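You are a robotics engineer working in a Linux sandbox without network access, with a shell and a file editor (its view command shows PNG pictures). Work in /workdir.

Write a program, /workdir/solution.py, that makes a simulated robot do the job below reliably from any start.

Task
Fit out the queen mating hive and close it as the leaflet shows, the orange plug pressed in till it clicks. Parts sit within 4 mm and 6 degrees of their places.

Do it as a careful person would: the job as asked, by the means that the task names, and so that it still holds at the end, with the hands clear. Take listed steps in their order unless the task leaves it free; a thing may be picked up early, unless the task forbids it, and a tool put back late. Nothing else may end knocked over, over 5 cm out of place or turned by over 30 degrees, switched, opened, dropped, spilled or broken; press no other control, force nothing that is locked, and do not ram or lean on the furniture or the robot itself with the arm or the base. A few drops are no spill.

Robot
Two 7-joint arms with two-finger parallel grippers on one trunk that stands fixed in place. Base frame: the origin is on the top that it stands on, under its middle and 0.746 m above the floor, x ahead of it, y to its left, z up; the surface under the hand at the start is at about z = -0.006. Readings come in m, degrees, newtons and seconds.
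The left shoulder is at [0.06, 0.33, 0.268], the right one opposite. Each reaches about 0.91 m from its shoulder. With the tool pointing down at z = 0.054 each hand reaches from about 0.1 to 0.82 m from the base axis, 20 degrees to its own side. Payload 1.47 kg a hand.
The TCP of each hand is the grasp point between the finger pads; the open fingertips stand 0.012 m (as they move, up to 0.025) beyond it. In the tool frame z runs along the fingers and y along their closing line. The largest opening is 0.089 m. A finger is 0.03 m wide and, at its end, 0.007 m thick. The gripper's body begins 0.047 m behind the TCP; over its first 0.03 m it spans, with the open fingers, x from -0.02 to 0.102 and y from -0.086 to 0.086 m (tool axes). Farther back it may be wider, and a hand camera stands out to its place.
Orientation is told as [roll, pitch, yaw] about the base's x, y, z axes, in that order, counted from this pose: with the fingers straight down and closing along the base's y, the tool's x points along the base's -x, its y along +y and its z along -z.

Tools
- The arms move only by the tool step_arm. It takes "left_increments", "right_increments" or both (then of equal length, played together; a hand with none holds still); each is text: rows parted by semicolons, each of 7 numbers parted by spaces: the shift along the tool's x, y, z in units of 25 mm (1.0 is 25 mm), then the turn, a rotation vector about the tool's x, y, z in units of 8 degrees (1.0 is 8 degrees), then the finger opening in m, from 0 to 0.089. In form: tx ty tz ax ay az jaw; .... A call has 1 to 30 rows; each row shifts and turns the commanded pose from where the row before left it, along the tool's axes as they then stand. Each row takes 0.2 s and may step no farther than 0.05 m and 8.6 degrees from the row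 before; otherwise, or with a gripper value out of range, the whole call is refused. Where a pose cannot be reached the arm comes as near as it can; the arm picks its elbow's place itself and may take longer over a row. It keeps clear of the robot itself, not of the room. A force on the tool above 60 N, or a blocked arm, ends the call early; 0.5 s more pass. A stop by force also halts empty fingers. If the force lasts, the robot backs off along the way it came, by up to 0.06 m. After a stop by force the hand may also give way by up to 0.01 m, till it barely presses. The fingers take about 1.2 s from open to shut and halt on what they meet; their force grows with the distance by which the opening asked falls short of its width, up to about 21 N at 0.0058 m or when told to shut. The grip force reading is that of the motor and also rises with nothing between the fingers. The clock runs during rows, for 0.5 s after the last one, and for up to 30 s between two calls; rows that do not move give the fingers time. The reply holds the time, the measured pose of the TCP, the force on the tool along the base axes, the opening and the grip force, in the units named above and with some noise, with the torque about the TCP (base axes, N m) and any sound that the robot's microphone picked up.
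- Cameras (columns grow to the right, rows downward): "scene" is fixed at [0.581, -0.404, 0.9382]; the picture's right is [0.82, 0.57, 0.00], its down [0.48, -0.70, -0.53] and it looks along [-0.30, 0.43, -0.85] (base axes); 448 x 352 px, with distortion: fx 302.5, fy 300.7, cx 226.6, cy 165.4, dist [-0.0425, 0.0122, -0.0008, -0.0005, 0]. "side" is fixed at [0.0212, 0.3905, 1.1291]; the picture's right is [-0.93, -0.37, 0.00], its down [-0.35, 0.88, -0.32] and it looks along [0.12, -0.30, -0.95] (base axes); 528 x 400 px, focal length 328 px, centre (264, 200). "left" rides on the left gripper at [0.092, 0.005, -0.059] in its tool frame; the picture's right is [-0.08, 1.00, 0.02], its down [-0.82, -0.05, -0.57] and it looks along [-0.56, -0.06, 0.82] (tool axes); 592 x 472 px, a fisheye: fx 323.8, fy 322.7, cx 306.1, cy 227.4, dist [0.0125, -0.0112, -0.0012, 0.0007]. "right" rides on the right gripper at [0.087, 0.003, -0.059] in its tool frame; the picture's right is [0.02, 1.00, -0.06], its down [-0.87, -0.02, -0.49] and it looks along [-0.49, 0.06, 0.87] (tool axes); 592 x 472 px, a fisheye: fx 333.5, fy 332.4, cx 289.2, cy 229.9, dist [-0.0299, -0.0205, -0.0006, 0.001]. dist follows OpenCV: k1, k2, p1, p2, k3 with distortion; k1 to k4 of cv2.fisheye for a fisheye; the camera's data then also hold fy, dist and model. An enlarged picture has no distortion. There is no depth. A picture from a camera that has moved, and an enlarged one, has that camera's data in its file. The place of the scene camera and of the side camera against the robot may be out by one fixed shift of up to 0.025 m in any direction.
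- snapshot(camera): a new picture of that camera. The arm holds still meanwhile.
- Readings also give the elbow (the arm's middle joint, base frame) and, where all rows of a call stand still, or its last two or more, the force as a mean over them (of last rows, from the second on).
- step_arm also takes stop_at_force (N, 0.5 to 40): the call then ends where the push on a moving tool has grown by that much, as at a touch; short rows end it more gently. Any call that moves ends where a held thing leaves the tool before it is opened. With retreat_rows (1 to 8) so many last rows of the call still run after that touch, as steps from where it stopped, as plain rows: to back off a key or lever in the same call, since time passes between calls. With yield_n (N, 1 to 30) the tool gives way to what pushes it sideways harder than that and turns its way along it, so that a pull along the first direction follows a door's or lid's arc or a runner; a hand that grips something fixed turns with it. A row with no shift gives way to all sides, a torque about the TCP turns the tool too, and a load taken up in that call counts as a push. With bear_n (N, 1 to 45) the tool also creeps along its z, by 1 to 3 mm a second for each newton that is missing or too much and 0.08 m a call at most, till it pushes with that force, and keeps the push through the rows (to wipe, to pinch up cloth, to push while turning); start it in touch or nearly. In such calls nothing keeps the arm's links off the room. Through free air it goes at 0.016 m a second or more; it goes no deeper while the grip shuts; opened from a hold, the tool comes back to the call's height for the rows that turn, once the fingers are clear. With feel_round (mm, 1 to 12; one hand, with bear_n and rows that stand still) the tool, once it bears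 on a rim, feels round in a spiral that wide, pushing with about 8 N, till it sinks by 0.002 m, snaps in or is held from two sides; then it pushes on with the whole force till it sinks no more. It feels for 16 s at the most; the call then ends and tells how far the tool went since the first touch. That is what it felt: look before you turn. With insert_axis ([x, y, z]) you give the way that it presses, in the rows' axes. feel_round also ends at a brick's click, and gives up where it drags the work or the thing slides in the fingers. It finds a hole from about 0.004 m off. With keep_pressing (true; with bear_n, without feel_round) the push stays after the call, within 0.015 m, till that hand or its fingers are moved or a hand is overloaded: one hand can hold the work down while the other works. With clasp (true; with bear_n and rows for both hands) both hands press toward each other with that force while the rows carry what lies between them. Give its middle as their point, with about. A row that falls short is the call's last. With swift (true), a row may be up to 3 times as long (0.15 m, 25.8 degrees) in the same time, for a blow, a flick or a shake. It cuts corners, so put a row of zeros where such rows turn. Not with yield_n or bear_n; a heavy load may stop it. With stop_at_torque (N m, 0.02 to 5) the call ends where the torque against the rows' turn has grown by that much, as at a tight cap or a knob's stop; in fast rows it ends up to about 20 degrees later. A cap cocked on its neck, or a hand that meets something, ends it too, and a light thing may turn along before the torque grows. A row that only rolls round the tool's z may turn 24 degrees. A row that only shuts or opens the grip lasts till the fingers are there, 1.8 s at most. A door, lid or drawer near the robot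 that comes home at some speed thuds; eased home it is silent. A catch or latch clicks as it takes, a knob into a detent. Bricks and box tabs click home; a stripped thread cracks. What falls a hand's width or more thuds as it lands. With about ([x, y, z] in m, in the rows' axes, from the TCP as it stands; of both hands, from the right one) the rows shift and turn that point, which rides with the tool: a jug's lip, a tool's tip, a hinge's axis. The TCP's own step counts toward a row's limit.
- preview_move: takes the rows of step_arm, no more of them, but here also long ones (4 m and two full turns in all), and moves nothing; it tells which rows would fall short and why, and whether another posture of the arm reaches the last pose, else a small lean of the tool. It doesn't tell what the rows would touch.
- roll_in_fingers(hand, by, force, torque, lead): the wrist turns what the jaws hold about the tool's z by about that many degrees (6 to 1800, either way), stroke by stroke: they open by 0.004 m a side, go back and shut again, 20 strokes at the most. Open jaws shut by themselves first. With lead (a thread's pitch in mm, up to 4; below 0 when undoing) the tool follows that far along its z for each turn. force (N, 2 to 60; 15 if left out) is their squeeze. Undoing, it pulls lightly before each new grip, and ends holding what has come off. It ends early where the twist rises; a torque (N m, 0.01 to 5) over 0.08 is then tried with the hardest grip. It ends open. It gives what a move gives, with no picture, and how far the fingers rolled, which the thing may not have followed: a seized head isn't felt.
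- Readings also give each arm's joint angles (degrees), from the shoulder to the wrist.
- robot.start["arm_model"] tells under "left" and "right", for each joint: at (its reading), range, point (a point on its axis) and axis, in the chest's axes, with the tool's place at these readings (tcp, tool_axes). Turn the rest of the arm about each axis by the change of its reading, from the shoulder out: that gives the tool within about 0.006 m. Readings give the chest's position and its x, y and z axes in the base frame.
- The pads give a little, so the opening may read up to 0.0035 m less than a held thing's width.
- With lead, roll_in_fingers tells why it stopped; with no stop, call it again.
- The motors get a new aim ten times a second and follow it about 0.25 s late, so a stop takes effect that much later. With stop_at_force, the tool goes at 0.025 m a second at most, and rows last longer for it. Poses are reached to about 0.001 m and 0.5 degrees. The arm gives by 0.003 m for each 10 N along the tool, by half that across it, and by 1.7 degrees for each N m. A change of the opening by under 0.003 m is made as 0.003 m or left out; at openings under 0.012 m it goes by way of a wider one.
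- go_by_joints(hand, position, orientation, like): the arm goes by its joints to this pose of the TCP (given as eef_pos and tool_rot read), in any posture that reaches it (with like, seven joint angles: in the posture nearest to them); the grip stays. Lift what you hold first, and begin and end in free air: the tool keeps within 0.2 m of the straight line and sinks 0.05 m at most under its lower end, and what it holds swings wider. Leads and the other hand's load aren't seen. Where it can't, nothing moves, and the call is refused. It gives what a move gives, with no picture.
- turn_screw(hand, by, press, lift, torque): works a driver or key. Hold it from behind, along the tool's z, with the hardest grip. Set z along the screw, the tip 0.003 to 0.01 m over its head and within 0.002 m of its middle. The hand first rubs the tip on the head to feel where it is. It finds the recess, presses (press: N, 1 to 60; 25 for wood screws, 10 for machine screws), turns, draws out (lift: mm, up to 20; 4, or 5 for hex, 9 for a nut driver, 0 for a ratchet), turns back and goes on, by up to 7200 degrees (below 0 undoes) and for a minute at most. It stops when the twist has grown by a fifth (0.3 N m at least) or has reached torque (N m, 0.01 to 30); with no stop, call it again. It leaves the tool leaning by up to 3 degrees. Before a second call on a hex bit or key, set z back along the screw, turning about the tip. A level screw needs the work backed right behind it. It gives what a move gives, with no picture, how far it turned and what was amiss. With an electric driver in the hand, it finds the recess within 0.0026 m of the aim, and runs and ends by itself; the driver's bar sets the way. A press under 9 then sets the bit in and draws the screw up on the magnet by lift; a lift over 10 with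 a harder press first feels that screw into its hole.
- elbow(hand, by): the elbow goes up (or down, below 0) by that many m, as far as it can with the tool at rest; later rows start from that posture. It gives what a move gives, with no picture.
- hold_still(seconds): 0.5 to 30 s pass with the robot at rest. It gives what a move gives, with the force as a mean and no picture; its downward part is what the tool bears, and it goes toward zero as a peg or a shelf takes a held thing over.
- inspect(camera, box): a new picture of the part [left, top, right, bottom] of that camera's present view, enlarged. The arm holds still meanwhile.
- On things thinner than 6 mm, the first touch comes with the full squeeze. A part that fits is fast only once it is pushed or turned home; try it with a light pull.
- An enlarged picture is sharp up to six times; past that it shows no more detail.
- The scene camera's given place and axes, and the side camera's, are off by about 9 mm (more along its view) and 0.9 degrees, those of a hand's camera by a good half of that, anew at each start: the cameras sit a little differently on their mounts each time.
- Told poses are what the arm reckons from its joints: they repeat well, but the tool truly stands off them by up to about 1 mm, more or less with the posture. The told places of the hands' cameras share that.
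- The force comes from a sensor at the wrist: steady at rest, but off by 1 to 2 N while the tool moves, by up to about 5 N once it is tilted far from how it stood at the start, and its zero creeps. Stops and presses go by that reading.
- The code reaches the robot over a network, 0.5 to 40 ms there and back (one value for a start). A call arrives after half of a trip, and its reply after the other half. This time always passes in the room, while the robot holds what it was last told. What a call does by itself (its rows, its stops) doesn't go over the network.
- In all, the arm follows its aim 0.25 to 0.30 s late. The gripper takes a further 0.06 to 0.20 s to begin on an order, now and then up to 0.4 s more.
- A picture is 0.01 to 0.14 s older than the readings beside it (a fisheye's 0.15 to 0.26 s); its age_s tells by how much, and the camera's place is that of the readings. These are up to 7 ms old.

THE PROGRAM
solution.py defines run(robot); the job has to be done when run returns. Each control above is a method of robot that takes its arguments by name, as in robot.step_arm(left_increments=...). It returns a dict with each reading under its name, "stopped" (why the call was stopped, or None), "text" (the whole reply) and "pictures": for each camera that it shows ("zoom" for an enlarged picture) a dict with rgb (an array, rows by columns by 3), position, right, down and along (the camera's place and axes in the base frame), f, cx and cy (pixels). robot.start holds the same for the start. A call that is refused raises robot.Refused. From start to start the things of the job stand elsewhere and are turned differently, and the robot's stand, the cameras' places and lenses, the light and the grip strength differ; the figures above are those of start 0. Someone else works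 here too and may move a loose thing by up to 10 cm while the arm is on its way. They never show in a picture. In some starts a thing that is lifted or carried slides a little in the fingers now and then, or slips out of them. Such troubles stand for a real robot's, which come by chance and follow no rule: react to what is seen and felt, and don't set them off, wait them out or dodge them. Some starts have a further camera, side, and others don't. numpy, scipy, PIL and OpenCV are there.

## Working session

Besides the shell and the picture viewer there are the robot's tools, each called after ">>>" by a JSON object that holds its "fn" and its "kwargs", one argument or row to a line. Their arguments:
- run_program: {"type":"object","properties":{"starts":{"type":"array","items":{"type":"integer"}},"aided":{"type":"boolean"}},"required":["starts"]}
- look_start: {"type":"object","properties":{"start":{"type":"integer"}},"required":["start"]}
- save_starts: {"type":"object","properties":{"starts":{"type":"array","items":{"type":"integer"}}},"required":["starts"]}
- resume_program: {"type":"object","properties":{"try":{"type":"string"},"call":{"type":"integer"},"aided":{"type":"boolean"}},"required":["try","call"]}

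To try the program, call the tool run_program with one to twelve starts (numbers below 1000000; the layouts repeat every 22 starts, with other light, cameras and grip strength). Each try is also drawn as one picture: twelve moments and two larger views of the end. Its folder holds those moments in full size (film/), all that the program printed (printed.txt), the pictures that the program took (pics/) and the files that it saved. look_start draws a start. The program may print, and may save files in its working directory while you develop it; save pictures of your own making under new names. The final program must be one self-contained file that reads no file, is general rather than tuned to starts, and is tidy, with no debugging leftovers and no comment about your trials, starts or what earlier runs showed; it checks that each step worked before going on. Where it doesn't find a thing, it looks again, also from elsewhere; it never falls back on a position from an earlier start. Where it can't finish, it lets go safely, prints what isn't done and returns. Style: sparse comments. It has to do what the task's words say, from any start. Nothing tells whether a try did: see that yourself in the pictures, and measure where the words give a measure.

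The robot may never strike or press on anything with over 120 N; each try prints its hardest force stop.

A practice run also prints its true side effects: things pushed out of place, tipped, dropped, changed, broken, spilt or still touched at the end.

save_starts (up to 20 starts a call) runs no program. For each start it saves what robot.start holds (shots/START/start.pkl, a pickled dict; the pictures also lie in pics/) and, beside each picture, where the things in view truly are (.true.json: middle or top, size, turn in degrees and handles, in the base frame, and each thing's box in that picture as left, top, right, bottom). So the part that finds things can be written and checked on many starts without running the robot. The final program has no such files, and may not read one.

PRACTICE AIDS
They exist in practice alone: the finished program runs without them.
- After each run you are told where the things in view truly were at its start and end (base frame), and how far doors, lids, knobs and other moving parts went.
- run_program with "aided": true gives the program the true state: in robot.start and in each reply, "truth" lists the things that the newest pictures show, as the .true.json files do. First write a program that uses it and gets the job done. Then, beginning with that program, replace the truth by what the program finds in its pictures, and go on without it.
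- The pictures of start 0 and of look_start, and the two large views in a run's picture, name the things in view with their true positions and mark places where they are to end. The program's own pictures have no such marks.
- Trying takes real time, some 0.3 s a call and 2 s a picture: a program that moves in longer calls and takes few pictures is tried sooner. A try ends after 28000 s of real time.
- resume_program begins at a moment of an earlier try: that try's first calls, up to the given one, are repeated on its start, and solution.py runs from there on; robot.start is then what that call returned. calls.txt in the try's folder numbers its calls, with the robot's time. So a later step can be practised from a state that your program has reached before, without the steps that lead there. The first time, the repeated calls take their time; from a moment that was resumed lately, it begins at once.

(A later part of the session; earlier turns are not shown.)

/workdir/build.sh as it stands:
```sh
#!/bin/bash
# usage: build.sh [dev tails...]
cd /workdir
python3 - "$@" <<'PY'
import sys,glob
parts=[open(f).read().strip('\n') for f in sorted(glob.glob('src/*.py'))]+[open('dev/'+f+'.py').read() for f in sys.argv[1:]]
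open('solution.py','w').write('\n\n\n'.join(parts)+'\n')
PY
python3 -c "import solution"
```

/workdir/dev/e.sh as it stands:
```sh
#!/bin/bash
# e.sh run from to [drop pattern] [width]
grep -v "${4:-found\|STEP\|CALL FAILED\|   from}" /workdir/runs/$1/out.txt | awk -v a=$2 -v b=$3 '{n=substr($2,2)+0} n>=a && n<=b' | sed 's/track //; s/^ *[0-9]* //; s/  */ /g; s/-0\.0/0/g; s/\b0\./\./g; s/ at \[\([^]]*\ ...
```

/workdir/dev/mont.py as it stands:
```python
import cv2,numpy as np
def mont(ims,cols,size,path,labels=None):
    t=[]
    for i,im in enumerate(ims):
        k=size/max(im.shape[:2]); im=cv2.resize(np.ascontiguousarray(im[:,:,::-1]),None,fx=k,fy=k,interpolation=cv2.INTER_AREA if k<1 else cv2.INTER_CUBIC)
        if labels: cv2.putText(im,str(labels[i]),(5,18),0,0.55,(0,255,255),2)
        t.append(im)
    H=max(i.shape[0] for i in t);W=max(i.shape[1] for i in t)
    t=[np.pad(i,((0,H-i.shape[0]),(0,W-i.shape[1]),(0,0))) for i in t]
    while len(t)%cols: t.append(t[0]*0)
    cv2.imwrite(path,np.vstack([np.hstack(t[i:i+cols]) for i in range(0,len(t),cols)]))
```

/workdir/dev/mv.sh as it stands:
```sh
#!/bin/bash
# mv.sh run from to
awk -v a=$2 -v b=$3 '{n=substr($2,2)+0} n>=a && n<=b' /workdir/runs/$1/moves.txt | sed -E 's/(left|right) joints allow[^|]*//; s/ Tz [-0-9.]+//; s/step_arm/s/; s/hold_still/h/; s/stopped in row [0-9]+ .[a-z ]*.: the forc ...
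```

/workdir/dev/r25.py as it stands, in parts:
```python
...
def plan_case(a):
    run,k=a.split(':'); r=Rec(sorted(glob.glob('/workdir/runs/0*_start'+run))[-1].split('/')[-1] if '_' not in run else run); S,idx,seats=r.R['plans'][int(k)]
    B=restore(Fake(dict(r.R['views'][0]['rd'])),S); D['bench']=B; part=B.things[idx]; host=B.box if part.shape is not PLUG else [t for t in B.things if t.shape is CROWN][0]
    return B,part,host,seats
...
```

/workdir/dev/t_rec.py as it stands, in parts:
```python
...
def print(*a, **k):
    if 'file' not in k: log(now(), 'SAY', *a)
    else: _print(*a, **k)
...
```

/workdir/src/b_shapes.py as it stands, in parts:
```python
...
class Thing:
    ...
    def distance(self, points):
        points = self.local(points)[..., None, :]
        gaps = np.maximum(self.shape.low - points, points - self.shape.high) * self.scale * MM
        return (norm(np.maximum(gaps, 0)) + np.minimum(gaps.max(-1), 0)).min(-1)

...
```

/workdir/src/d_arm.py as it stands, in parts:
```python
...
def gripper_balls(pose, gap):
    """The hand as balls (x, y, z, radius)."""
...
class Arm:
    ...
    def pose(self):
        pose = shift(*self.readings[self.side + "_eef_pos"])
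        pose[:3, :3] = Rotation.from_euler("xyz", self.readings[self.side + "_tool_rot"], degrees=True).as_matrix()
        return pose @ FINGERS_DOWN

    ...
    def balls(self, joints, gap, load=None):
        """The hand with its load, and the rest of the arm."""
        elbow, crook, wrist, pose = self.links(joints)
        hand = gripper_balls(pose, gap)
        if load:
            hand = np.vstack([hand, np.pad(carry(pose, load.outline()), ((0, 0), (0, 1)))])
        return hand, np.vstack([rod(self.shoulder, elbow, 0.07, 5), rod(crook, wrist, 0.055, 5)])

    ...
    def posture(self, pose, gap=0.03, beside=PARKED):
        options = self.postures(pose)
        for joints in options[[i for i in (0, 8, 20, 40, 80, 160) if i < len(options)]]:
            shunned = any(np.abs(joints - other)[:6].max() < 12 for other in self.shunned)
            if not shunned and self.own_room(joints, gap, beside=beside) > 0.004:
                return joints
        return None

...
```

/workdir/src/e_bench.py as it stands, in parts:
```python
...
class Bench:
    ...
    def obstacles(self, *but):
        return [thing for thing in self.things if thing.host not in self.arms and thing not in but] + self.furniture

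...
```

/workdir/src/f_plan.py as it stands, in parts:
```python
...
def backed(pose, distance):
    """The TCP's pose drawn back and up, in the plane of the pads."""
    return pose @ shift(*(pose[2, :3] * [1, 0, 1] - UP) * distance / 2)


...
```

```bash
cd /workdir && dev/e.sh 029_start136 114 370 "found\|STEP\|CALL FAILED" 150; dev/mv.sh 029_start136 195 232 110
```

```text
#114 PLAN 0 feeder right to box slant 15/15 drop 0 cost .6 
#117 0 feeder .82 d [-.6 .0 .0] [0 0 -.4] err [-.1 -.2 -.4] y0.1 t0/0 
#120 1 feeder .63 d [-.7 .0 .0] [0 0 -.1] err [-.8 -.2 -.4] y0.0 t0/0 
#132 2 box .46 d [-.2 .7 0] [.0 0 0] err [.1 .4 -.3] y-.5 t0/0 
#132 3 feeder held .67 d [-.4 .0 1.1] [.2 -.1 -.1] err [-.7 -.5 .2] y0.4 t0/0 
#136 4 box .49 d [.1 .1 0] [0 0 .0] err [.2 .4 -.3] y-.5 t0/0 
#136 5 feeder held .67 d [.0 .0 -.4] [.0 .1 .0] err [-.3 -.2 .3] y0.3 t0/0 
#146 6 box .59 d [-.1 -.4 .0] [0 0 .0] err [.1 .0 -.3] y-.5 t0/0 
#146 7 feeder .80 d [.3 -2.2 -.5] [-.4 .0 .2] err [-.4 -.1 .5] y-.3 t0/0 
#146 PLAN 1 float left to box slant 0/0 drop 0 cost .1 
#152 8 float .38 d [.2 -.5 0] [.0 0 -.9] err [.9 .0 .2] y0.4 t0/0 
#155 9 float .49 d [-.5 .2 0] [.0 0 -.2] err [.5 .2 .2] y0.2 t0/0 
#165 DROP float .5 [255 -80 286]
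#167 SAY float: the float slipped out of the fingers
#190 10 box .57 d [.5 -.4 .0] [.0 0 -.1] err [.6 -.4 -.3] y-.6 t0/0 
#190 11 stand .67 d [-.3 .0 .0] [0 0 0] err [-.3 -.2 -.4] y0.3 t0/0 
#190 12 excluder .47 d [1.1 -1.0 .0] [0 .0 0] err [.7 -.3 -1.7] y0.3 t0/0 
#190 RUMMAGE float True views 33-37 top .42 [.1 .2 .2] y0.0 t0/0 at 252 -133 41 None 24s
#190 PLAN 2 float left to box slant 0/0 drop 0 cost .1 
#196 13 float .46 d [0 -.4 0] [.0 .0 .1] err [.1 -.1 .2] y0.1 t0/0 
#199 14 float .51 d [.2 .3 0] [.0 0 .0] err [.3 .1 .2] y0.1 t0/0 
#210 15 box .45 d [-.7 .7 0] [0 0 .0] err [-.1 .3 -.3] y-.6 t0/0 
#210 16 float held .38 d [1.3 -.1 -1.3] [-.2 -.1 -.4] err [-.1 -1.2 -1.7] y-.9 t1/0 
#214 17 box .51 d [.0 -.2 0] [.0 0 .0] err [-.1 .1 -.3] y-.6 t0/0 
#214 18 float held .43 d [.5 -.1 -.2] [.1 0 .1] err [-.6 -1.0 -1.8] y-.2 t0/1 
#238 19 box .51 d [.0 .1 0] [.0 0 0] err [0 .2 -.3] y-.6 t0/0 
#238 20 float held .12 d [-2.6 -.1 3.1] [-.1 3.4 .9] err [-.5 -8.3 -.9] y0.1 t3/16 NOT SEEN
#261 21 box .51 d [-.2 .0 0] [.0 0 0] err [-.3 .2 -.3] y-.6 t0/0 
#261 22 float held .10 d [-1.1 .3 4.2] [.4 2.5 1.2] err [-.4 -17.3 -4.9] y-2.1 t2/30 NOT SEEN
#279 SAY float: the float does not go in
#281 PLAN 3 float left to box slant 1/0 drop 0 cost .0 
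#286 23 box .41 d [.3 -.1 0] [.0 0 0] err [.0 .1 -.3] y-.6 t0/0 
#286 24 float held .11 d [8.9 -.4 2.3] [-.4 -9.3 -1.1] err [-2.7 -37.9 -17.6] y-15.6 t9/58 NOT SEEN
#290 25 box .49 d [-.2 -.1 0] [.0 0 .0] err [-.2 .0 -.3] y-.6 t0/0 
#290 26 float held .16 d [-5.6 .6 1.3] [.7 5.5 -1.9] err [-.9 -22.9 -19.5] y-16.4 t6/58 
#317 27 box .52 d [.0 .2 0] [.0 0 0] err [-.1 .2 -.3] y-.6 t0/0 
#317 28 float held .10 d [3.3 .4 -2.1] [.5 -2.9 -1.8] err [.5 -31.4 -24.2] y-21.1 t3/64 NOT SEEN
#342 29 box .52 d [.2 .0 0] [0 0 0] err [.1 .3 -.3] y-.6 t0/0 
#342 30 float held .09 d [3.5 .7 2.8] [.7 -4.2 4.5] err [.5 -33.8 -22.6] y-16.4 t5/70 NOT SEEN
#364 SAY float: the float does not go in
#366 PLAN 4 float left to box slant 6/5 drop 0 cost .1 
 350 #195 l h [252.8 -132.2 287.5] [0.6 0.1 -0.1] gap 59.8 
 350 #196 l inspect [252.8 -132.2 287.5] [0.6 0.1 -0.1] gap 59.8 3.60 times; it has an f, cx and cy of its own
 357 #197 l s [250.3 -134.8 137.3] [0.3 0.1 0.1] gap 59.8 miss [-1.8 -1.8 0.3]0.2 
 358 #198 l h [250.4 -134.6 137.1] [0.1 0.2 0.1] gap 59.8 
 358 #199 l inspect [250.4 -134.6 137.1] [0.1 0.2 0.1] gap 59.8 2.12 times; it has an f, cx and cy of its own
 360 #200 l s [252.7 -132.8 137.2] [-0.1 0.2 0.1] gap 20.1 miss [0.4 -0.1 0.2]0.2 
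 362 #201 l s [252.2 -131.8 95.7] [0.3 0.2 0.5] gap 20.1 miss [-0.1 1.0 -1.3]0.1 
 363 #202 l s [252.9 -132.9 96.8] [0.4 0.4 0.0] gap 20.1 miss [0.6 -0.3 0.0]0.1 
 364 #203 l s [252.0 -132.6 97.0] [0.0 0.7 -0.1] gap 20.1 miss [-0.6 0.2 0.1]0.5 
 365 #204 l h [252.4 -132.9 97.4] [0.2 0.5 0.0] gap 20.1 
 366 #205 l s [252.4 -132.9 97.4] [0.2 0.4 0.0] gap 11.6 miss [0.0 0.0 0.0]0.0 
 367 #206 l s [252.0 -133.3 112.5] [0.2 0.4 -0.1] gap 11.6 miss [-0.4 -0.4 0.1]0.0 
 370 #207 l s [252.6 -134.3 286.4] [0.4 0.3 -0.4] gap 11.6 miss [0.6 -1.0 -0.6]0.0 
 375 #208 l go_by_joints [351.1 -29.6 286.8] [0.2 0.4 -0.5] gap 11.6 
 376 #209 l h [351.0 -29.8 286.9] [0.2 0.3 -0.3] gap 11.6 
 376 #210 l snapshot [351.0 -29.8 286.9] [0.2 0.3 -0.3] gap 11.6 taken
 378 #211 l s [350.0 -27.8 250.9] [0.2 0.3 0.1] gap 11.6 miss [0.1 -0.0 -0.1]0.3 
 380 #212 l s [350.1 -27.7 226.0] [0.5 0.3 0.0] gap 11.6 miss [0.2 0.1 0.0]0.3 
 381 #213 l h [350.1 -27.7 226.4] [0.5 0.3 0.2] gap 11.6 
 381 #214 l snapshot [350.1 -27.7 226.4] [0.5 0.3 0.2] gap 11.6 taken
 384 #215 l s [350.3 -28.0 203.2] [0.5 0.4 0.0] gap 11.6 miss [0.2 -0.5 93.5]0.4 TOUCH
 384 #216 l s [351.6 -26.6 203.1] [0.3 0.2 -0.1] gap 11.6 miss [0.2 1.0 0.6]0.4 
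 386 #217 l s [351.3 -27.5 202.8] [0.5 0.4 -0.1] gap 11.6 miss [0.6 0.1 93.1]0.4 TOUCH
 387 #218 l s [349.0 -27.0 202.4] [0.4 0.2 -0.1] gap 11.6 miss [0.1 0.5 -0.1]0.2 
 388 #219 l s [348.7 -27.5 201.3] [0.8 0.1 0.1] gap 11.6 miss [-0.8 0.0 91.6]0.2 TOUCH
 389 #220 l s [349.8 -27.7 202.6] [0.4 0.2 -0.2] gap 11.6 miss [-0.2 1.2 0.1]0.3 
 390 #221 l s [349.9 -27.9 201.2] [0.6 0.0 0.4] gap 11.6 miss [-0.2 0.3 91.5]0.1 TOUCH
 391 #222 l s [350.8 -26.3 202.4] [0.7 0.5 -0.2] gap 11.6 miss [0.6 -0.1 -0.1]0.3 
 392 #223 l s [351.0 -27.0 200.8] [0.3 0.0 0.6] gap 11.6 miss [0.9 -0.1 91.1]0.6 TOUCH
 393 #224 l s [349.6 -25.8 202.8] [0.7 0.2 0.4] gap 11.6 miss [-0.6 0.4 0.3]0.3 
 394 #225 l s [349.4 -25.8 201.2] [0.4 0.1 0.4] gap 11.6 miss [-0.8 1.1 91.5]0.5 TOUCH
 395 #226 l s [350.2 -28.9 202.3] [0.5 0.2 0.1] gap 11.6 miss [0.1 -0.0 -0.2]0.3 
 396 #227 l s [349.9 -28.2 200.5] [0.2 -0.1 0.6] gap 11.6 miss [-0.2 0.0 90.8]0.5 TOUCH
 398 #228 l s [353.0 -27.7 202.7] [0.3 0.2 -0.1] gap 11.6 miss [0.5 -0.0 0.2]0.4 
 399 #229 l s [352.8 -28.4 200.2] [0.4 0.0 0.3] gap 11.6 miss [1.5 -0.8 90.5]0.3 TOUCH
 401 #230 l s [347.4 -27.4 202.6] [0.8 0.4 -0.2] gap 11.6 miss [-0.3 0.0 0.1]0.4 
 402 #231 l s [347.7 -27.9 200.6] [0.4 0.2 0.1] gap 11.6 miss [-1.2 -0.4 90.9]0.4 TOUCH
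 403 #232 l s [350.4 -27.1 226.7] [0.6 0.2 -0.4] gap 11.6 miss [0.3 0.4 0.1]0.3 
```

```bash
cd /workdir && dev/e.sh 029_start152 940 1170 "found\|STEP\|CALL FAILED" 150; dev/mv.sh 029_start152 944 965 160
```

```text
#943 122 box .61 d [0 0 .0] [0 0 0] err [-1.6 .2 .4] y-.5 t0/0 
#943 123 crown board .44 d [.3 -.1 -.1] [.0 .1 .1] err [-1.5 -.1 .6] y-.4 t0/0 
#943 PLAN 18 plug left to table slant 0/0 drop 0 cost .1 
#946 124 plug .26 d [-1.1 -.4 .0] [0 0 -1.4] err [-3.2 2.0 2.7] y33.9 t90/75 
#949 125 plug .26 d [1.4 1.1 0] [0 0 -1.3] err [-1.8 3.1 2.7] y32.2 t90/75 
#955 SAY plug: stopped in row 1 (left hand): the force on the tool passed its limit at 60 N (the readings are from after the stop); the commanded pose
#960 PLAN 19 plug left to table slant 0/0 drop 0 cost .0 
#963 126 plug .01 d [3.5 -.6 .0] [.0 .0 0] err [48.7 24.5 2.7] y-4.8 t90/75 NOT SEEN
#963 SAY plug: the plug is not where it was
#981 127 box .68 d [-1.3 2.2 .0] [.0 .0 .1] err [-3.0 2.4 .4] y-.5 t0/0 
#981 RUMMAGE plug True views 169-173 top .66 [-2.2 .9 .7] y6.2 t76/75 at 484 299 -0 None 23s
#981 PLAN 20 plug left to table slant 1/1 drop 0 cost .0 
#984 128 plug .59 d [.7 -.1 0] [.0 0 -.4] err [-1.5 .8 .7] y5.8 t76/75 
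#987 129 plug .75 d [-1.3 -.9 .0] [.0 0 -.1] err [-2.8 -.1 .7] y5.7 t76/75 
#999 130 plug held .64 d [-.2 -.1 -.6] [.0 .7 0] err [-2.5 .1 -.1] y4.7 t76/76 
#1003 131 plug held .69 d [-.5 .0 .3] [0 .0 .0] err [-1.5 .7 .2] y5.1 t76/76 
#1010 PLAN 21 plug left to crown board slant 46/30 drop 5 cost 2.6 
#1013 132 plug .42 d [2.4 -3.2 .0] [.0 0 -3.0] err [.4 .8 .8] y2.2 t76/75 
#1016 133 plug .41 d [.6 .6 .0] [.0 0 -.3] err [1.0 1.4 .8] y2.0 t76/75 
#1021 SAY plug: the plug is not between the fingers
#1061 RUMMAGE plug True views 180-184 top .43 [.1 .9 1.6] y9.1 t75/75 at 202 -93 1 None 23s
#1061 PLAN 22 plug left to crown board slant 45/30 drop 5 cost 2.6 
#1064 134 plug .40 d [.2 .1 0] [0 0 .1] err [.3 1.0 1.6] y9.2 t75/75 
#1067 135 plug .44 d [.5 .4 0] [0 0 0] err [.8 1.4 1.6] y9.2 t75/75 
#1072 SAY plug: the plug is not between the fingers
#1096 RUMMAGE plug True views 187-191 top .39 [-.5 .7 .6] y2.3 t76/75 at 202 -93 -0 None 24s
#1096 PLAN 23 plug left to table slant 1/1 drop 0 cost .1 
#1099 136 plug .39 d [-.9 1.4 .0] [.0 0 -.1] err [-1.4 2.1 .6] y2.2 t76/75 
#1102 137 plug .37 d [1.6 .0 .0] [0 .0 .1] err [.2 2.1 .6] y2.3 t76/75 
#1114 138 plug held .42 d [.5 -.1 .6] [.0 -.9 0] err [-.5 1.0 .7] y1.2 t76/76 
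#1118 139 plug held .44 d [-1.1 .1 .9] [0 -2.4 0] err [-1.2 .3 1.4] y1.2 t74/77 
#1125 PLAN 24 plug left to crown board slant 46/30 drop 5 cost 2.2 
#1128 140 plug .41 d [.9 .9 .0] [.0 0 .0] err [.9 1.9 .8] y2.4 t76/75 
#1131 141 plug .42 d [-.5 .4 .0] [0 .0 .0] err [.4 2.3 .8] y2.4 t76/75 
#1142 142 crown board .45 d [2.0 -2.4 .0] [.0 .0 -.1] err [-.9 -.2 .6] y-.5 t0/0 
#1142 143 plug held .69 d [-.1 .1 .2] [0 .4 .0] err [.2 .3 2.1] y8.6 t0/1 
#1146 144 crown board .51 d [-.1 .1 .0] [.0 0 .0] err [-.9 -.2 .6] y-.5 t0/0 
#1146 145 plug held .72 d [-.4 -.1 .2] [.0 .1 .0] err [.0 -.1 1.7] y8.6 t0/2 
#1152 146 crown board .37 d [-1.0 -.4 .0] [.0 .0 -.1] err [-.9 .4 .6] y-.6 t0/0 
#1152 147 plug .74 d [-.8 -.3 1.4] [-.1 -.3 .0] err [-.8 -.4 .3] y8.5 t0/0 
#1168 PLAN 25 roof left to box slant 0/0 drop 0 cost .0 
1666 #944 l go_by_joints [531.7 322.2 209.7] [1.1 -0.1 -0.2] gap 60.5 
1667 #945 l h [531.4 322.5 209.9] [1.2 -0.1 -0.1] gap 60.5 
1667 #946 l inspect [531.4 322.5 209.9] [1.2 -0.1 -0.1] gap 60.5 4.59 times; it has an f, cx and cy of its own
1674 #947 l s [529.3 322.7 58.8] [1.1 -0.3 -0.1] gap 60.5 miss [-0.6 0.7 -0.4]0.3 
1675 #948 l h [529.3 322.8 59.0] [1.1 -0.4 0.0] gap 60.5 
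1675 #949 l inspect [529.3 322.8 59.0] [1.1 -0.4 0.0] gap 60.5 2.57 times; it has an f, cx and cy of its own
1676 #950 l s [531.9 323.5 58.7] [1.2 -0.2 0.1] gap 52.4 miss [0.6 0.4 -0.5]0.1 
1679 #951 l s [529.6 323.2 19.3] [1.1 -0.3 -0.1] gap 52.4 miss [-1.7 0.1 0.1]0.2 
1680 #952 l s [532.0 323.2 19.5] [1.7 -0.1 -0.1] gap 52.4 miss [1.0 0.0 0.3]0.2 
1680 #953 l s [531.2 323.3 19.3] [1.1 -0.2 0.0] gap 52.4 miss [-0.4 0.1 -0.0]0.5 
1681 #954 l h [531.2 323.3 19.3] [1.2 -0.3 0.1] gap 52.4 
1683 #955 l s [533.2 323.3 21.9] [1.5 -0.4 0.9] gap 38.9 miss [2.0 0.0 2.6]0.1 stops so far: 1, the hardest at 60 N | stopped in row 1 (left hand): the force on
1684 #956 r s [281.6 -645.9 424.4] [-0.3 0.2 0.1] gap 59.9 miss [0.0 0.0 0.0]0.0 stops so far: 1, the hardest at 60 N
1685 #957 l s [533.6 323.3 21.9] [1.2 -0.3 0.1] gap 38.9 miss [0.0 0.1 0.0]0.0 stops so far: 1, the hardest at 60 N
1687 #958 l s [533.1 323.2 57.8] [1.2 -0.2 -0.1] gap 38.9 miss [-0.5 -0.1 0.9]0.0 stops so far: 1, the hardest at 60 N
1693 #959 l s [532.3 323.3 184.7] [1.3 -0.3 -0.2] gap 38.9 miss [-0.8 0.1 -0.8]0.2 stops so far: 1, the hardest at 60 N
1694 #960 l s [532.4 323.3 184.8] [1.2 -0.2 0.0] gap 59.9 miss [0.1 0.0 0.1]0.0 heard: thud | stops so far: 1, the hardest at 60 N
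1699 #961 l go_by_joints [531.3 323.1 209.6] [1.2 -0.2 0.0] gap 59.9 stops so far: 1, the hardest at 60 N
1700 #962 l h [531.2 323.2 209.4] [1.2 -0.2 0.0] gap 59.9 stops so far: 1, the hardest at 60 N
1700 #963 l inspect [531.2 323.2 209.4] [1.2 -0.2 0.0] gap 59.9 4.59 times; it has an f, cx and cy of its own
1701 #964 l s [531.2 323.2 209.4] [1.2 -0.2 0.0] gap 59.9 miss [0.0 0.0 0.0]0.0 stops so far: 1, the hardest at 60 N
1701 #965 r s [281.6 -645.9 424.4] [-0.5 0.1 0.1] gap 59.9 miss [0.0 0.0 0.0]0.0 stops so far: 1, the hardest at 60 N
```

```bash
cd /workdir && grep "^scale" runs/029_start152/out.txt; dev/mv.sh 029_start152 1014 1022 130; dev/mv.sh 029_start152 1067 1072 130; dev/mv.sh 029_start152 1131 1139 130; dev/e.sh 029_start152 215 280 "found\|CALL FAILED" 150;  dev/e.sh 029_start152 550 710 "found\|CALL FAILED" 150; dev/e.sh 029_start152 805 858 "found\|CALL FAILED" 150
```

```text
scale 0.9901 level -9.0
1804 #1014 l s [241.3 -93.2 63.6] [1.3 -0.4 -0.6] gap 60.5 miss [0.9 0.4 -0.1]0.4 stops so far: 1, the hardest at 60 N
1805 #1015 l h [241.3 -93.1 63.5] [1.3 -0.5 -0.5] gap 60.5 stops so far: 1, the hardest at 60 N
1805 #1016 l inspect [241.3 -93.1 63.5] [1.3 -0.5 -0.5] gap 60.5 3.01 times; it has an f, cx and cy of its own
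1807 #1017 l s [241.4 -93.0 63.5] [1.4 -0.3 -0.6] gap 29.2 miss [0.4 0.1 -0.2]0.5 stops so far: 1, the hardest at 60 N
1808 #1018 l s [237.4 -93.5 57.9] [1.2 -0.4 -0.4] gap 29.2 miss [10.8 -0.6 28.1]0.5 stops so far: 1, the hardest at 60 N | TOUCH
1809 #1019 l h [238.4 -93.0 57.9] [0.9 -0.6 -0.2] gap 29.2 stops so far: 1, the hardest at 60 N
1810 #1020 l s [238.4 -93.1 58.0] [1.0 -0.7 -0.3] gap 29.2 miss [0.0 -0.1 0.1]0.0 stops so far: 1, the hardest at 60 N
1810 #1021 l s [241.7 -93.6 63.3] [1.4 -0.4 -0.7] gap 29.2 miss [0.7 -0.5 -0.4]0.2 stops so far: 1, the hardest at 60 N
1811 #1022 r s [281.6 -645.9 424.4] [-0.2 0.2 0.2] gap 59.9 miss [0.0 0.0 0.0]0.0 stops so far: 1, the hardest at 60 N
1898 #1067 l inspect [239.5 -93.6 64.2] [0.9 -0.7 -0.3] gap 60.5 2.99 times; it has an f, cx and cy of its own
1899 #1068 l s [239.5 -93.6 65.3] [1.0 -0.7 -0.3] gap 29.2 miss [-0.2 -0.4 -0.1]0.4 stops so far: 1, the hardest at 60 N
1901 #1069 l s [232.8 -93.0 48.0] [0.9 -0.7 -0.3] gap 29.2 miss [7.1 -0.0 16.8]0.5 stops so far: 1, the hardest at 60 N | TOUCH
1902 #1070 l h [233.2 -93.1 48.1] [0.9 -0.6 -0.4] gap 29.2 stops so far: 1, the hardest at 60 N
1903 #1071 l s [233.2 -93.1 48.1] [1.0 -0.7 -0.3] gap 29.2 miss [0.0 0.0 0.0]0.0 stops so far: 1, the hardest at 60 N
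1904 #1072 l s [240.0 -92.5 65.4] [0.9 -0.7 -0.4] gap 29.2 miss [0.3 0.7 -0.0]0.3 stops so far: 1, the hardest at 60 N
2024 #1131 l inspect [221.9 -55.8 57.7] [1.0 -0.3 -0.5] gap 60.5 2.91 times; it has an f, cx and cy of its own
2026 #1132 l s [221.1 -54.7 56.8] [1.0 -0.3 -0.5] gap 30.5 miss [0.2 -0.2 -0.0]0.0 stops so far: 1, the hardest at 60 N
2028 #1133 l s [214.0 -66.8 22.5] [1.0 -0.3 -0.5] gap 30.5 miss [0.6 0.1 -0.5]0.1 stops so far: 1, the hardest at 60 N
2029 #1134 l s [213.6 -66.9 23.0] [0.9 0.0 -0.1] gap 30.5 miss [-0.1 -0.0 0.2]0.1 stops so far: 1, the hardest at 60 N
2030 #1135 l h [213.1 -66.9 23.0] [0.9 -0.3 -0.4] gap 30.5 stops so far: 1, the hardest at 60 N
2032 #1136 l s [213.1 -66.9 22.9] [1.0 -0.4 -0.5] gap 21.3 miss [0.0 0.0 -0.1]0.1 stops so far: 1, the hardest at 60 N
2033 #1137 l s [213.0 -66.3 37.8] [1.0 -0.3 -0.5] gap 21.3 miss [-0.1 0.6 -0.1]0.0 stops so far: 1, the hardest at 60 N
2036 #1138 l s [213.2 -66.4 213.5] [1.0 -0.4 -0.6] gap 21.3 miss [0.2 -0.1 0.5]0.0 stops so far: 1, the hardest at 60 N
2038 #1139 l go_by_joints [184.6 7.9 431.5] [1.0 -0.7 -0.3] gap 21.3 stops so far: 1, the hardest at 60 N
#220 DROP feeder .0 [286 -229 283]
#222 SAY feeder: the feeder slipped out of the fingers
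#244 2 stand .54 d [1.7 -.4 0] [.0 0 .0] err [1.8 .3 .6] y-.9 t0/0 
#244 3 frame .35 d [.3 .3 0] [.0 0 -.2] err [1.1 -.6 .6] y-.4 t0/0 
#244 RUMMAGE feeder True views 52-56 top .67 [0 .7 .9] y0 t0/0 at 287 -226 42 None 27s
#244 PLAN 1 feeder left to box slant 0/0 drop 0 cost .1 
#250 4 feeder .64 d [.2 1.3 .0] [.0 0 0] err [.1 2.1 .9] y-.1 t0/0 
#253 5 feeder .48 d [-1.0 -.9 .0] [.0 0 -.1] err [-.8 1.2 .9] y-.2 t0/0 
#266 6 box .66 d [-.3 .4 .0] [.0 0 -.1] err [-.5 .8 .4] y-.5 t0/0 
#266 7 feeder held .72 d [-.9 -.4 1.5] [-.3 -.1 -.7] err [-.9 1.2 1.8] y-.6 t0/0 
#270 8 box .62 d [0 .1 .0] [.0 0 0] err [-.5 1.0 .4] y-.5 t0/0 
#270 9 feeder held .72 d [.0 -.2 .5] [-.2 .0 -.1] err [-1.1 1.1 2.0] y-.7 t0/0 
#279 10 box .45 d [-.3 .4 .0] [0 .0 .1] err [-.8 1.3 .4] y-.4 t0/0 
#279 11 feeder .78 d [.2 .3 .1] [.9 .2 -.2] err [-1.9 2.0 1.7] y-.6 t1/0 
#279 STEP 1 float
#279 PLAN 2 float right to box slant 0/0 drop 0 cost .1 
#554 DROP frame .0 [433 -172 290]
#556 SAY frame: the frame slipped out of the fingers
#579 52 stand .59 d [3.1 -1.0 .0] [0 .0 .0] err [.8 1.3 .6] y0.1 t0/0 
#579 53 frame .13 d [3.0 7.6 .0] [0 .0 5.2] err [4.4 -8.0 1.1] y-10.7 t1/0 NOT SEEN
#579 54 frame .33 d [.1 -.1 .0] [0 .0 .4] err [.9 .4 1.0] y-.6 t0/0 
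#579 RUMMAGE frame True views 103-107 top .49 [-.5 .8 .6] y27.2 t89/89 at 432 -281 1 None 28s
#579 PLAN 9 frame HANDOVER w5 s29 left to box slant 90/15 drop 0 cost 4.7 
#583 55 frame .40 d [-.2 -1.0 0] [0 0 .2] err [-.7 -.2 .6] y27.4 t89/89 
#586 56 frame .48 d [.7 0 0] [.0 .0 -.3] err [0 -.2 .6] y27.1 t89/89 
#596 57 frame held .59 d [-1.2 1.0 -1.1] [.2 -.9 .0] err [-.6 .5 -.2] y-1.2 t55/55 
#599 58 frame held .52 d [.2 .4 .7] [-.1 .3 0] err [-.4 1.9 .5] y-.8 t55/55 
#615 59 box .60 d [.0 .6 0] [.0 .0 .0] err [-.3 .5 .4] y-.4 t0/0 
#615 60 frame held .47 d [0 .3 .0] [.1 0 -.3] err [-.4 .5 1.8] y-.3 t1/1 
#619 61 box .63 d [-.3 -.1 .0] [.0 .0 0] err [-.6 .4 .4] y-.4 t0/0 
#619 62 frame held .50 d [.2 .4 .2] [.1 -.1 .0] err [-.5 .5 .8] y-.3 t0/0 
#626 63 box .47 d [-.2 -.3 .0] [.0 0 0] err [-.8 .2 .4] y-.4 t0/0 
#626 64 frame held .34 d [-.1 0 0] [0 0 -.1] err [-1.5 0 1.1] y-.4 t0/0 
#634 65 box .52 d [.5 .0 .0] [.0 .0 0] err [-.2 .2 .4] y-.5 t0/0 
#634 66 frame .80 d [-.3 .2 1.4] [0 .2 0] err [-.2 .5 1.3] y-.5 t0/0 
#634 STEP 5 frame
#634 PLAN 10 frame left to box slant 1/0 drop 0 cost .1 
#637 67 frame .06 d [-1.1 5.0 .5] [-1.7 -.1 -.1] err [.2 -10.6 1.6] y-16.0 t1/0 NOT SEEN
#637 SAY frame: the frame is not where it was
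#659 68 stand .64 d [-.1 -.5 .0] [0 0 0] err [.7 .8 .6] y0.1 t0/0 
#659 69 frame .54 d [.1 0 .0] [.0 .0 .1] err [1.4 .7 1.2] y0.1 t0/0 
#659 70 frame .35 d [.0 .4 .0] [0 0 .1] err [.8 .3 1.0] y-.5 t0/0 
#659 RUMMAGE frame True views 117-121 top .54 [.4 .7 1.4] y-.2 t0/0 at 428 -107 55 stand 27s
#659 PLAN 11 frame left to box slant 0/0 drop 0 cost 1.1 
#665 71 frame .74 d [-.7 .5 -.7] [-.9 -.1 -.1] err [-.4 1.2 .7] y-.3 t1/0 
#668 72 frame .71 d [.4 -.1 .3] [.2 0 0] err [.1 1.1 1.0] y-.3 t0/0 
#689 73 box .55 d [-.1 1.0 0] [.0 0 .1] err [-.3 1.1 .4] y-.4 t0/0 
#689 74 frame held .50 d [0 -.4 .0] [.3 .0 -.7] err [-1.4 .9 .9] y-.1 t0/1 
#693 75 box .61 d [-.5 -.5 .0] [0 0 0] err [-.8 .7 .4] y-.4 t0/0 
#693 76 frame held .55 d [.1 0 .1] [.2 .0 -.1] err [-1.5 .8 1.0] y-.6 t0/0 
#698 77 box .50 d [-.2 -.1 .0] [0 .0 .0] err [-.9 .6 .4] y-.4 t0/0 
#698 78 frame held .45 d [-.1 .2 0] [.0 0 0] err [-1.9 .7 1.2] y-.1 t0/0 
#707 79 box .62 d [.2 .1 .0] [.0 .0 -.1] err [-.7 .8 .4] y-.5 t0/0 
#707 80 frame .73 d [-.3 .4 1.2] [-.2 .3 -.2] err [-.7 .6 1.1] y-.6 t0/0 
#707 STEP 6 frame
#707 PLAN 12 frame left to box slant 0/0 drop 0 cost .1 
#710 81 frame .68 d [-1.1 .5 -1.1] [-.8 -.4 0] err [.3 1.3 .1] y0.1 t1/0 
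#810 94 box .55 d [.2 -.5 .0] [0 0 .0] err [-.5 .1 .4] y-.5 t0/0 
#810 95 frame .75 d [-.2 .3 1.3] [-.2 .3 -.1] err [-.4 .1 1.2] y-.6 t0/0 
#810 STEP 7 frame
#810 PLAN 14 frame left to box slant 15/15 drop 9 cost 2.9 
#813 96 frame .63 d [-1.5 -.4 0] [.1 .4 .4] err [.4 .8 1.0] y-.2 t1/0 
#816 97 frame .61 d [-.6 -.4 -.6] [.2 -.1 .0] err [-.2 .4 .3] y-.1 t1/0 
#837 98 box .59 d [0 .0 0] [.0 0 .0] err [-.6 .1 .4] y-.5 t0/0 
#837 99 frame held .29 d [-.1 .8 .3] [.3 .0 -.7] err [-1.7 .5 -.1] y-1.2 t0/1 
#841 100 box .54 d [-.1 -.4 .0] [0 .0 0] err [-.6 -.2 .4] y-.5 t0/0 
#841 101 frame held .36 d [-.2 .4 .1] [.0 .1 -.2] err [-.9 .5 .5] y-1.4 t0/1 
#848 102 box .46 d [-.3 .3 .0] [0 .0 -.1] err [-.9 .0 .4] y-.6 t0/0 
#848 103 frame held .34 d [-.1 .1 .1] [.0 .0 .6] err [-1.4 -.1 .7] y-.6 t0/0 
#856 104 box .53 d [-.1 .1 .0] [.0 0 .1] err [-1.0 .1 .4] y-.5 t0/0 
#856 105 frame .74 d [.2 .2 1.1] [-.2 0 .1] err [-1.6 .3 1.0] y-.4 t0/0 
#856 STEP 8 lid
#856 PLAN 15 lid left to box slant 15/15 drop 0 cost .8 
```

```bash
cd /workdir && ls runs/029_start152 runs/029_start152/film | head -50; cat runs/029_start152/printed.txt | head; cat dev/vlib.py dev/r25.py
```

```text
runs/029_start152:
calls.txt
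film
film.png
moves.txt
out.txt
pics
printed.txt
rec.pkl
solution.py
state0.pkl
state1.pkl
state10.pkl
state11.pkl
state2.pkl
state3.pkl
state4.pkl
state5.pkl
state6.pkl
state7.pkl
state8.pkl
state9.pkl

runs/029_start152/film:
00_0s.png
01_59s.png
02_113s.png
03_192s.png
04_308s.png
05_493s.png
06_702s.png
07_940s.png
08_1161s.png
09_1432s.png
10_1762s.png
11_2138s.png
import sys,pickle,time
sys.path[:0]=['/workdir','/workdir/dev']
from solution import *
from mont import mont
from builtins import print
np.set_printoptions(suppress=True,linewidth=200,precision=2)
class Fake:
    def __init__(s,st): s.start=st
def load(path,cal=None):
    d,T,st=pickle.load(open(path,'rb')); rd=dict(st); rb=Fake(st)
    A={h:Arm(rb,h,rd) for h in('left','right')}; A['left'].other=A['right'];A['right'].other=A['left']; V=[]
    for h in cal or (): A[h].camera.pose=cal[h]
    for tag,side,p,r in d:
        rd.update(r); v=View(A[side].camera,p,np.vstack([b for a in A.values() for b in a.balls(a.joints,a.gap)])); v.tag=tag; v.side=side; V.append(v)
    return V,T,A
def draw(v,things,k=2,mask=True,crop=None):
    im=v.lens['rgb'].copy()
    if mask: m=v.sight<8; im[m]=im[m]*0.7+np.array([0,0,70])
    im=cv2.resize(im,None,fx=k,fy=k,interpolation=cv2.INTER_CUBIC)
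    for i,t in enumerate(things):
        p,_=t.edges(v.eye,[o for o in things if o is not t]); u=v.pixels(p); u=u[v.shows(p,u)]
        for q in u: cv2.circle(im,(int(round((q[0]+.5)*k-.5)),int(round((q[1]+.5)*k-.5))),1 if crop is not None else 2,[(255,0,255),(0,255,0),(0,0,255),(0,255,255)][i%4],-1)
    if crop is not None:
        u=v.pixels(crop.outline())*k; c=(u.min(0)+u.max(0))/2; w=int((u.max(0)-u.min(0)).max()*1.3)+20; im=cv2.getRectSubPix(im,(min(w,1400),)*2,(float(c[0]),float(c[1])))
    return im
LOGS={24:'/workdir/runs/014_start24/log.pkl',**{s:f'/workdir/runs/015_start{s}/log.pkl' for s in (22,25,27,30,31,34,36,37,41)}}
SC=np.array([1.0206,1.0551,0.9505,1.0853,0.9686,1.0369,1.0728,0.9429,1.0493,0.957,0.9522,1.0112,1.0135,1.0853,1.0499,0.9649,1.0653,1.0627,1.0389,1.0811,0.9895,1.0389])/1.0038
def edge_stats(pairs,sym=(0,1),reach=1.5,minn=150):
    import collections
    G=collections.defaultdict(list)
    for t,v,others in pairs:
        e=v.edges_near(t,others,reach*MM)
        if e is None: continue
        p,n,size,off,st=e; m=st*np.exp(-.5*(off/(reach*MM))**2); k=m.argmax(1); r=np.arange(len(k)); off=off[r,k]/MM; m=m[r,k]
        L=t.local(p); n=n@t.pose[:3,:3]; cr=t.shape.creases
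        from scipy.spatial import cKDTree
        d,j=cKDTree(cr[:,:3]).query(L)
        for i in np.where(d<1e-3)[0]:
            a=np.abs(cr[j[i],3:]); 
            if a.max()<.9999: continue
            a=a.argmax(); q=L[i].copy(); nn=n[i].copy()
            for b in sym:
                if q[b]<0: q[b]*=-1; nn[b]*=-1
            G[(a,*np.round(np.delete(q,a),1).tolist())].append((*np.delete(nn,a),off[i],m[i]))
    for k in sorted(G):
        g=np.array(G[k])
        if len(g)<minn: continue
        x=np.zeros(2)
        for it in range(8):
            w=g[:,3]/(1+((g[:,2]-g[:,:2]@x)/.4)**2); x=np.linalg.solve((g[:,:2].T*w)@g[:,:2]+np.eye(2)*w.sum()*.01,(g[:,:2].T*w)@g[:,2])
        print('xyz'[k[0]],k[1:],'n',len(g),'d',x,'str %.2f'%g[:,3].mean(),'res %.2f'%(1.5*np.median(np.abs(g[:,2]-g[:,:2]@x))))
def loadcal(s):
    C=pickle.load(open('/workdir/dev/cal.pkl','rb')); V,T,A=load(LOGS[s],C[s][2])
    for h in A: A[h].camera.pose=C[s][2][h]
    return V,T,A,Thing('box',BOX,*C[s][:2])
from rlib import *
import collections
solution.log=lambda *a:None
def plan_case(a):
    run,k=a.split(':'); r=Rec(sorted(glob.glob('/workdir/runs/0*_start'+run))[-1].split('/')[-1] if '_' not in run else run); S,idx,seats=r.R['plans'][int(k)]
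    B=restore(Fake(dict(r.R['views'][0]['rd'])),S); D['bench']=B; part=B.things[idx]; host=B.box if part.shape is not PLUG else [t for t in B.things if t.shape is CROWN][0]
    return B,part,host,seats
if __name__=='__main__':
  for a in sys.argv[1:]:
    B,part,host,seats=plan_case(a); things=B.obstacles(part); G=[g for g in grips(part) if slant(part.pose@g.pose)<70]; why=collections.Counter(); t0=time.process_time()
    for g in G:
        p=part.pose@g.pose; bad=[t.name for t in [part]+things if not hand_fits(p,g.width+PLAY,[t])]
        why[bad[0] if bad else 'w%d/%d/%d'%(round(g.width/MM),slant(p),slant(g.pose)) if stations(B,p,g.width+PLAY,things,part) else 'arm']+=1
    try: m=solution._plan(B,part,host,seats); d='%s%s w%d c%.1f'%(m.arm.side[0],'*%d'%lean(m.seat) if m.host is B.table else 'H' if m.start.giver else '',(m.start.giver or m).grip.width/MM,m.cost)
    except AttributeError: d='NONE '+str([(round(slant(p.pose)),fmt(w/MM,0)) for p,w in itertools.islice(drags(B,part),1)])
    print(a,part.name,fmt(part.middle/MM,0),'axis',fmt(part.pose[:3,2]),d,'%.0fs'%(time.process_time()-t0),dict(why.most_common(9)))
```

```bash
cd /workdir && ./build.sh t_common t_rec && cat > dev/r26.py <<'E'
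from r25 import *
B,part,host,seats=plan_case('029_start152:21')
m=solution._plan(B,part,host,seats); goal=part.pose@m.grip.pose
for d in (0.04,0.03,0.02,0.01,0):
    p=backed(goal,d); balls=gripper_balls(p,0.03); j=m.arm.posture(p)
    print(d,fmt(p[:3,3]/MM),[(t.name,round(float((t.distance(balls[:,:3])-balls[:,3]).min()/MM)),int((t.distance(balls[:,:3])-balls[:,3]).argmin())) for t in B.obstacles(part) if (t.distance(balls[:,:3])-balls[:,3]).min()<0.03], fmt(j,0))
print(goal, len(balls))
for t in B.things: print(t.name, fmt(t.middle/MM,0))
E
cd dev && python3 r26.py; sed -n '1016,1019p' ../runs/029_start152/calls.txt | cut -c1-200; grep "#1018\|#1069" ../runs/029_start152/moves.txt | cut -c100-
```

```text
0.04 [238.0 -88.4 63.7] [('stand', 3, 50)] [45 32 6 107 33 75 -146]
0.03 [234.4 -88.5 55.3] [('stand', 4, 50)] [44 33 8 108 33 73 -146]
0.02 [230.8 -88.7 46.8] [('stand', 7, 50), ('table', 29, 0)] [44 34 8 108 33 72 -146]
0.01 [227.2 -88.8 38.3] [('stand', 11, 53), ('table', 20, 0)] [45 34 8 109 34 71 -146]
0 [223.6 -89.0 29.8] [('stand', 5, 53), ('table', 12, 0)] [44 35 9 109 33 69 -146]
[[-0.69 -0.04 -0.72  0.22]
 [-0.03  1.   -0.03 -0.09]
 [ 0.72  0.   -0.69  0.03]
 [ 0.    0.    0.    1.  ]] 56
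box [347 289 52]
roof [544 639 32]
stand [426 -76 43]
crown board [352 323 123]
lid [335 214 123]
feeder [336 216 55]
float [363 211 53]
float [309 220 50]
plug [200 -90 -0]
plug block [276 479 10]
frame [344 274 58]
frame [349 307 58]
frame [354 340 58]
frame [359 374 58]
excluder [341 249 54]
1016 1809.7 s step_arm
1017 1810.5 s step_arm
1018 1811.2 s step_arm
1019 1816.8 s step_arm
 stops so far: 1, the hardest at 60 N | stopped in row 4 (left hand): the force on the tool changed by as much as was asked; the commanded pose now lies on the row's line, as far along as the tool got
stops so far: 1, the hardest at 60 N | stopped in row 7 (left hand): the force on the tool changed by as much as was asked; the commanded pose now lies on the row's line, as far along as the tool got
```

```bash
cd /workdir && for r in runs/02[5-9]*; do awk -v r=${r#runs/} '/STEP/{s=$4} /track/ && $5=="box" {pb=1; next} /track/ && $5=="float" && $6!="held" && pb==1 && (s==1||s==2) {printf "%s ", $6} {pb=0} END{print r}' $r/out.txt; done | tr '\n' ';' | sed 's/_start/:/g; s/0\./\./g' | cut -c1-1500; echo; dev/e.sh 029_start125 250 420 "found\|CALL FAILED" 150 | head -50
```

```text
.52 .44 025:66;.62 .55 025:67;.38 .41 025:68;.58 .48 025:71;.44 .59 025:73;.56 .39 025:74;.61 .46 025:76;.45 .36 025:78;026:71;.51 .57 027:100;.66 .50 027:101;.48 .47 027:102;.55 .50 027:104;.46 .47 027:106;.48 .51 027:109;.54 .34 027:88;.60 .50 027:89;.54 .51 027:93;.56 027:94;027:96;.67 .57 027:99;028:112;.46 .50 028:114;.53 028:117;.61 028:119;028:120;028:125;.62 029:112;.03 .57 .62 029:117;029:120;.48 .10 029:125;.04 029:136;.70 029:141;.50 .48 029:152;

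#251 SAY float: the float slipped out of the fingers
#270 13 box .59 d [-.4 -.5 .0] [.0 .0 0] err [-.4 -.8 .4] y-.3 t0/0 
#270 RUMMAGE float True views 50-54 top .44 [.0 -.6 .1] y-.1 t1/0 at 428 -142 59 box 24s
#270 PLAN 3 float left to box slant 15/15 drop 0 cost .3 
#275 14 float .43 d [.2 .5 -.6] [-.6 .4 -.3] err [.2 -.1 -.5] y-.4 t0/0 
#278 15 float .54 d [-.2 .2 .7] [0 .0 -.1] err [0 .1 .2] y-.5 t0/0 
#290 16 box .50 d [.0 .5 .0] [.0 0 .0] err [-.4 -.3 .4] y-.3 t0/0 
#290 17 float held .31 d [.9 .5 -.1] [.5 .1 1.2] err [-.1 -.6 -1.1] y0.5 t0/1 
#294 18 box .51 d [-.2 .1 .0] [.0 0 0] err [-.5 -.2 .4] y-.3 t0/0 
#294 19 float held .34 d [.2 .3 .9] [.1 -.7 .1] err [-.3 -.8 -.1] y0.2 t1/1 
#303 20 box .53 d [.4 .4 .0] [0 0 0] err [-.2 .2 .4] y-.3 t0/0 
#303 21 float .48 d [.1 -.8 2.5] [-.3 0 0] err [-.3 -.2 1.6] y-1.3 t0/0 
#303 STEP 2 float
#303 PLAN 4 float right to box slant 15/15 drop 0 cost .4 
#308 22 float .48 d [1.0 .2 0] [.0 0 .9] err [-.3 .2 -.1] y0.1 t0/0 
#311 23 float .45 d [.1 -.5 0] [.0 0 .1] err [-.2 -.3 -.1] y0.2 t0/0 
#319 DROP float .7 [382 -339 298]
#321 SAY float: the float slipped out of the fingers
#349 24 stand .63 d [.1 -.3 .0] [.0 0 .1] err [-.6 -.6 0] y0 t0/0 
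#349 25 excluder .47 d [-.9 -1.0 .0] [0 .0 1.4] err [-1.0 -.8 -.2] y0.4 t0/0 
#349 26 frame .44 d [-.1 -.4 .0] [0 0 -.2] err [-.5 -1.2 -.2] y-.2 t0/0 
#349 27 frame .33 d [-.1 -.4 .0] [0 .0 0] err [-.4 -.1 .0] y0.0 t1/0 
#349 RUMMAGE float True views 62-66 top .43 [-.8 -.6 -.2] y3.6 t100/99 at 337 -318 10 None 23s
#349 PLAN 5 float HANDOVER w8 s61 right to box slant 100/15 drop 0 cost 4.5 
#353 28 float .38 d [.6 .6 0] [.0 0 .1] err [-.2 .1 -.2] y3.6 t100/99 
#356 29 float .37 d [-.5 -.6 .0] [0 .0 -.1] err [-.6 -.6 -.2] y3.5 t100/99 
#369 30 float held .38 d [3.2 -3.6 -1.7] [.9 1.7 -.3] err [-.4 -.5 .5] y0.8 t55/55 
#372 31 float held .41 d [.3 .0 -.6] [.3 .4 -.5] err [-.1 -.5 -.1] y0.3 t55/55 
#387 32 box .53 d [-.2 .7 0] [.0 .0 -.3] err [-.3 0 .4] y0.4 t0/0 
#387 33 float held .38 d [1.3 -.2 -.4] [.0 .6 -1.4] err [-.3 -2.2 -1.4] y-.4 t0/0 
#391 34 box .60 d [.1 .2 0] [.0 .0 0] err [-.2 .2 .4] y0.4 t0/0 
#391 35 float held .46 d [.0 0 .1] [.2 .4 -.1] err [-.7 -2.5 -.7] y-.6 t0/1 
#411 36 box .68 d [.3 -.4 0] [.0 .0 0] err [.1 -.1 .4] y0.3 t0/0 
#411 37 float .10 d [-.4 .1 -.5] [0 -.3 0] err [-.8 -16.6 -1.4] y0.3 t0/0 NOT SEEN
#411 SAY float: the float is not where it was
```

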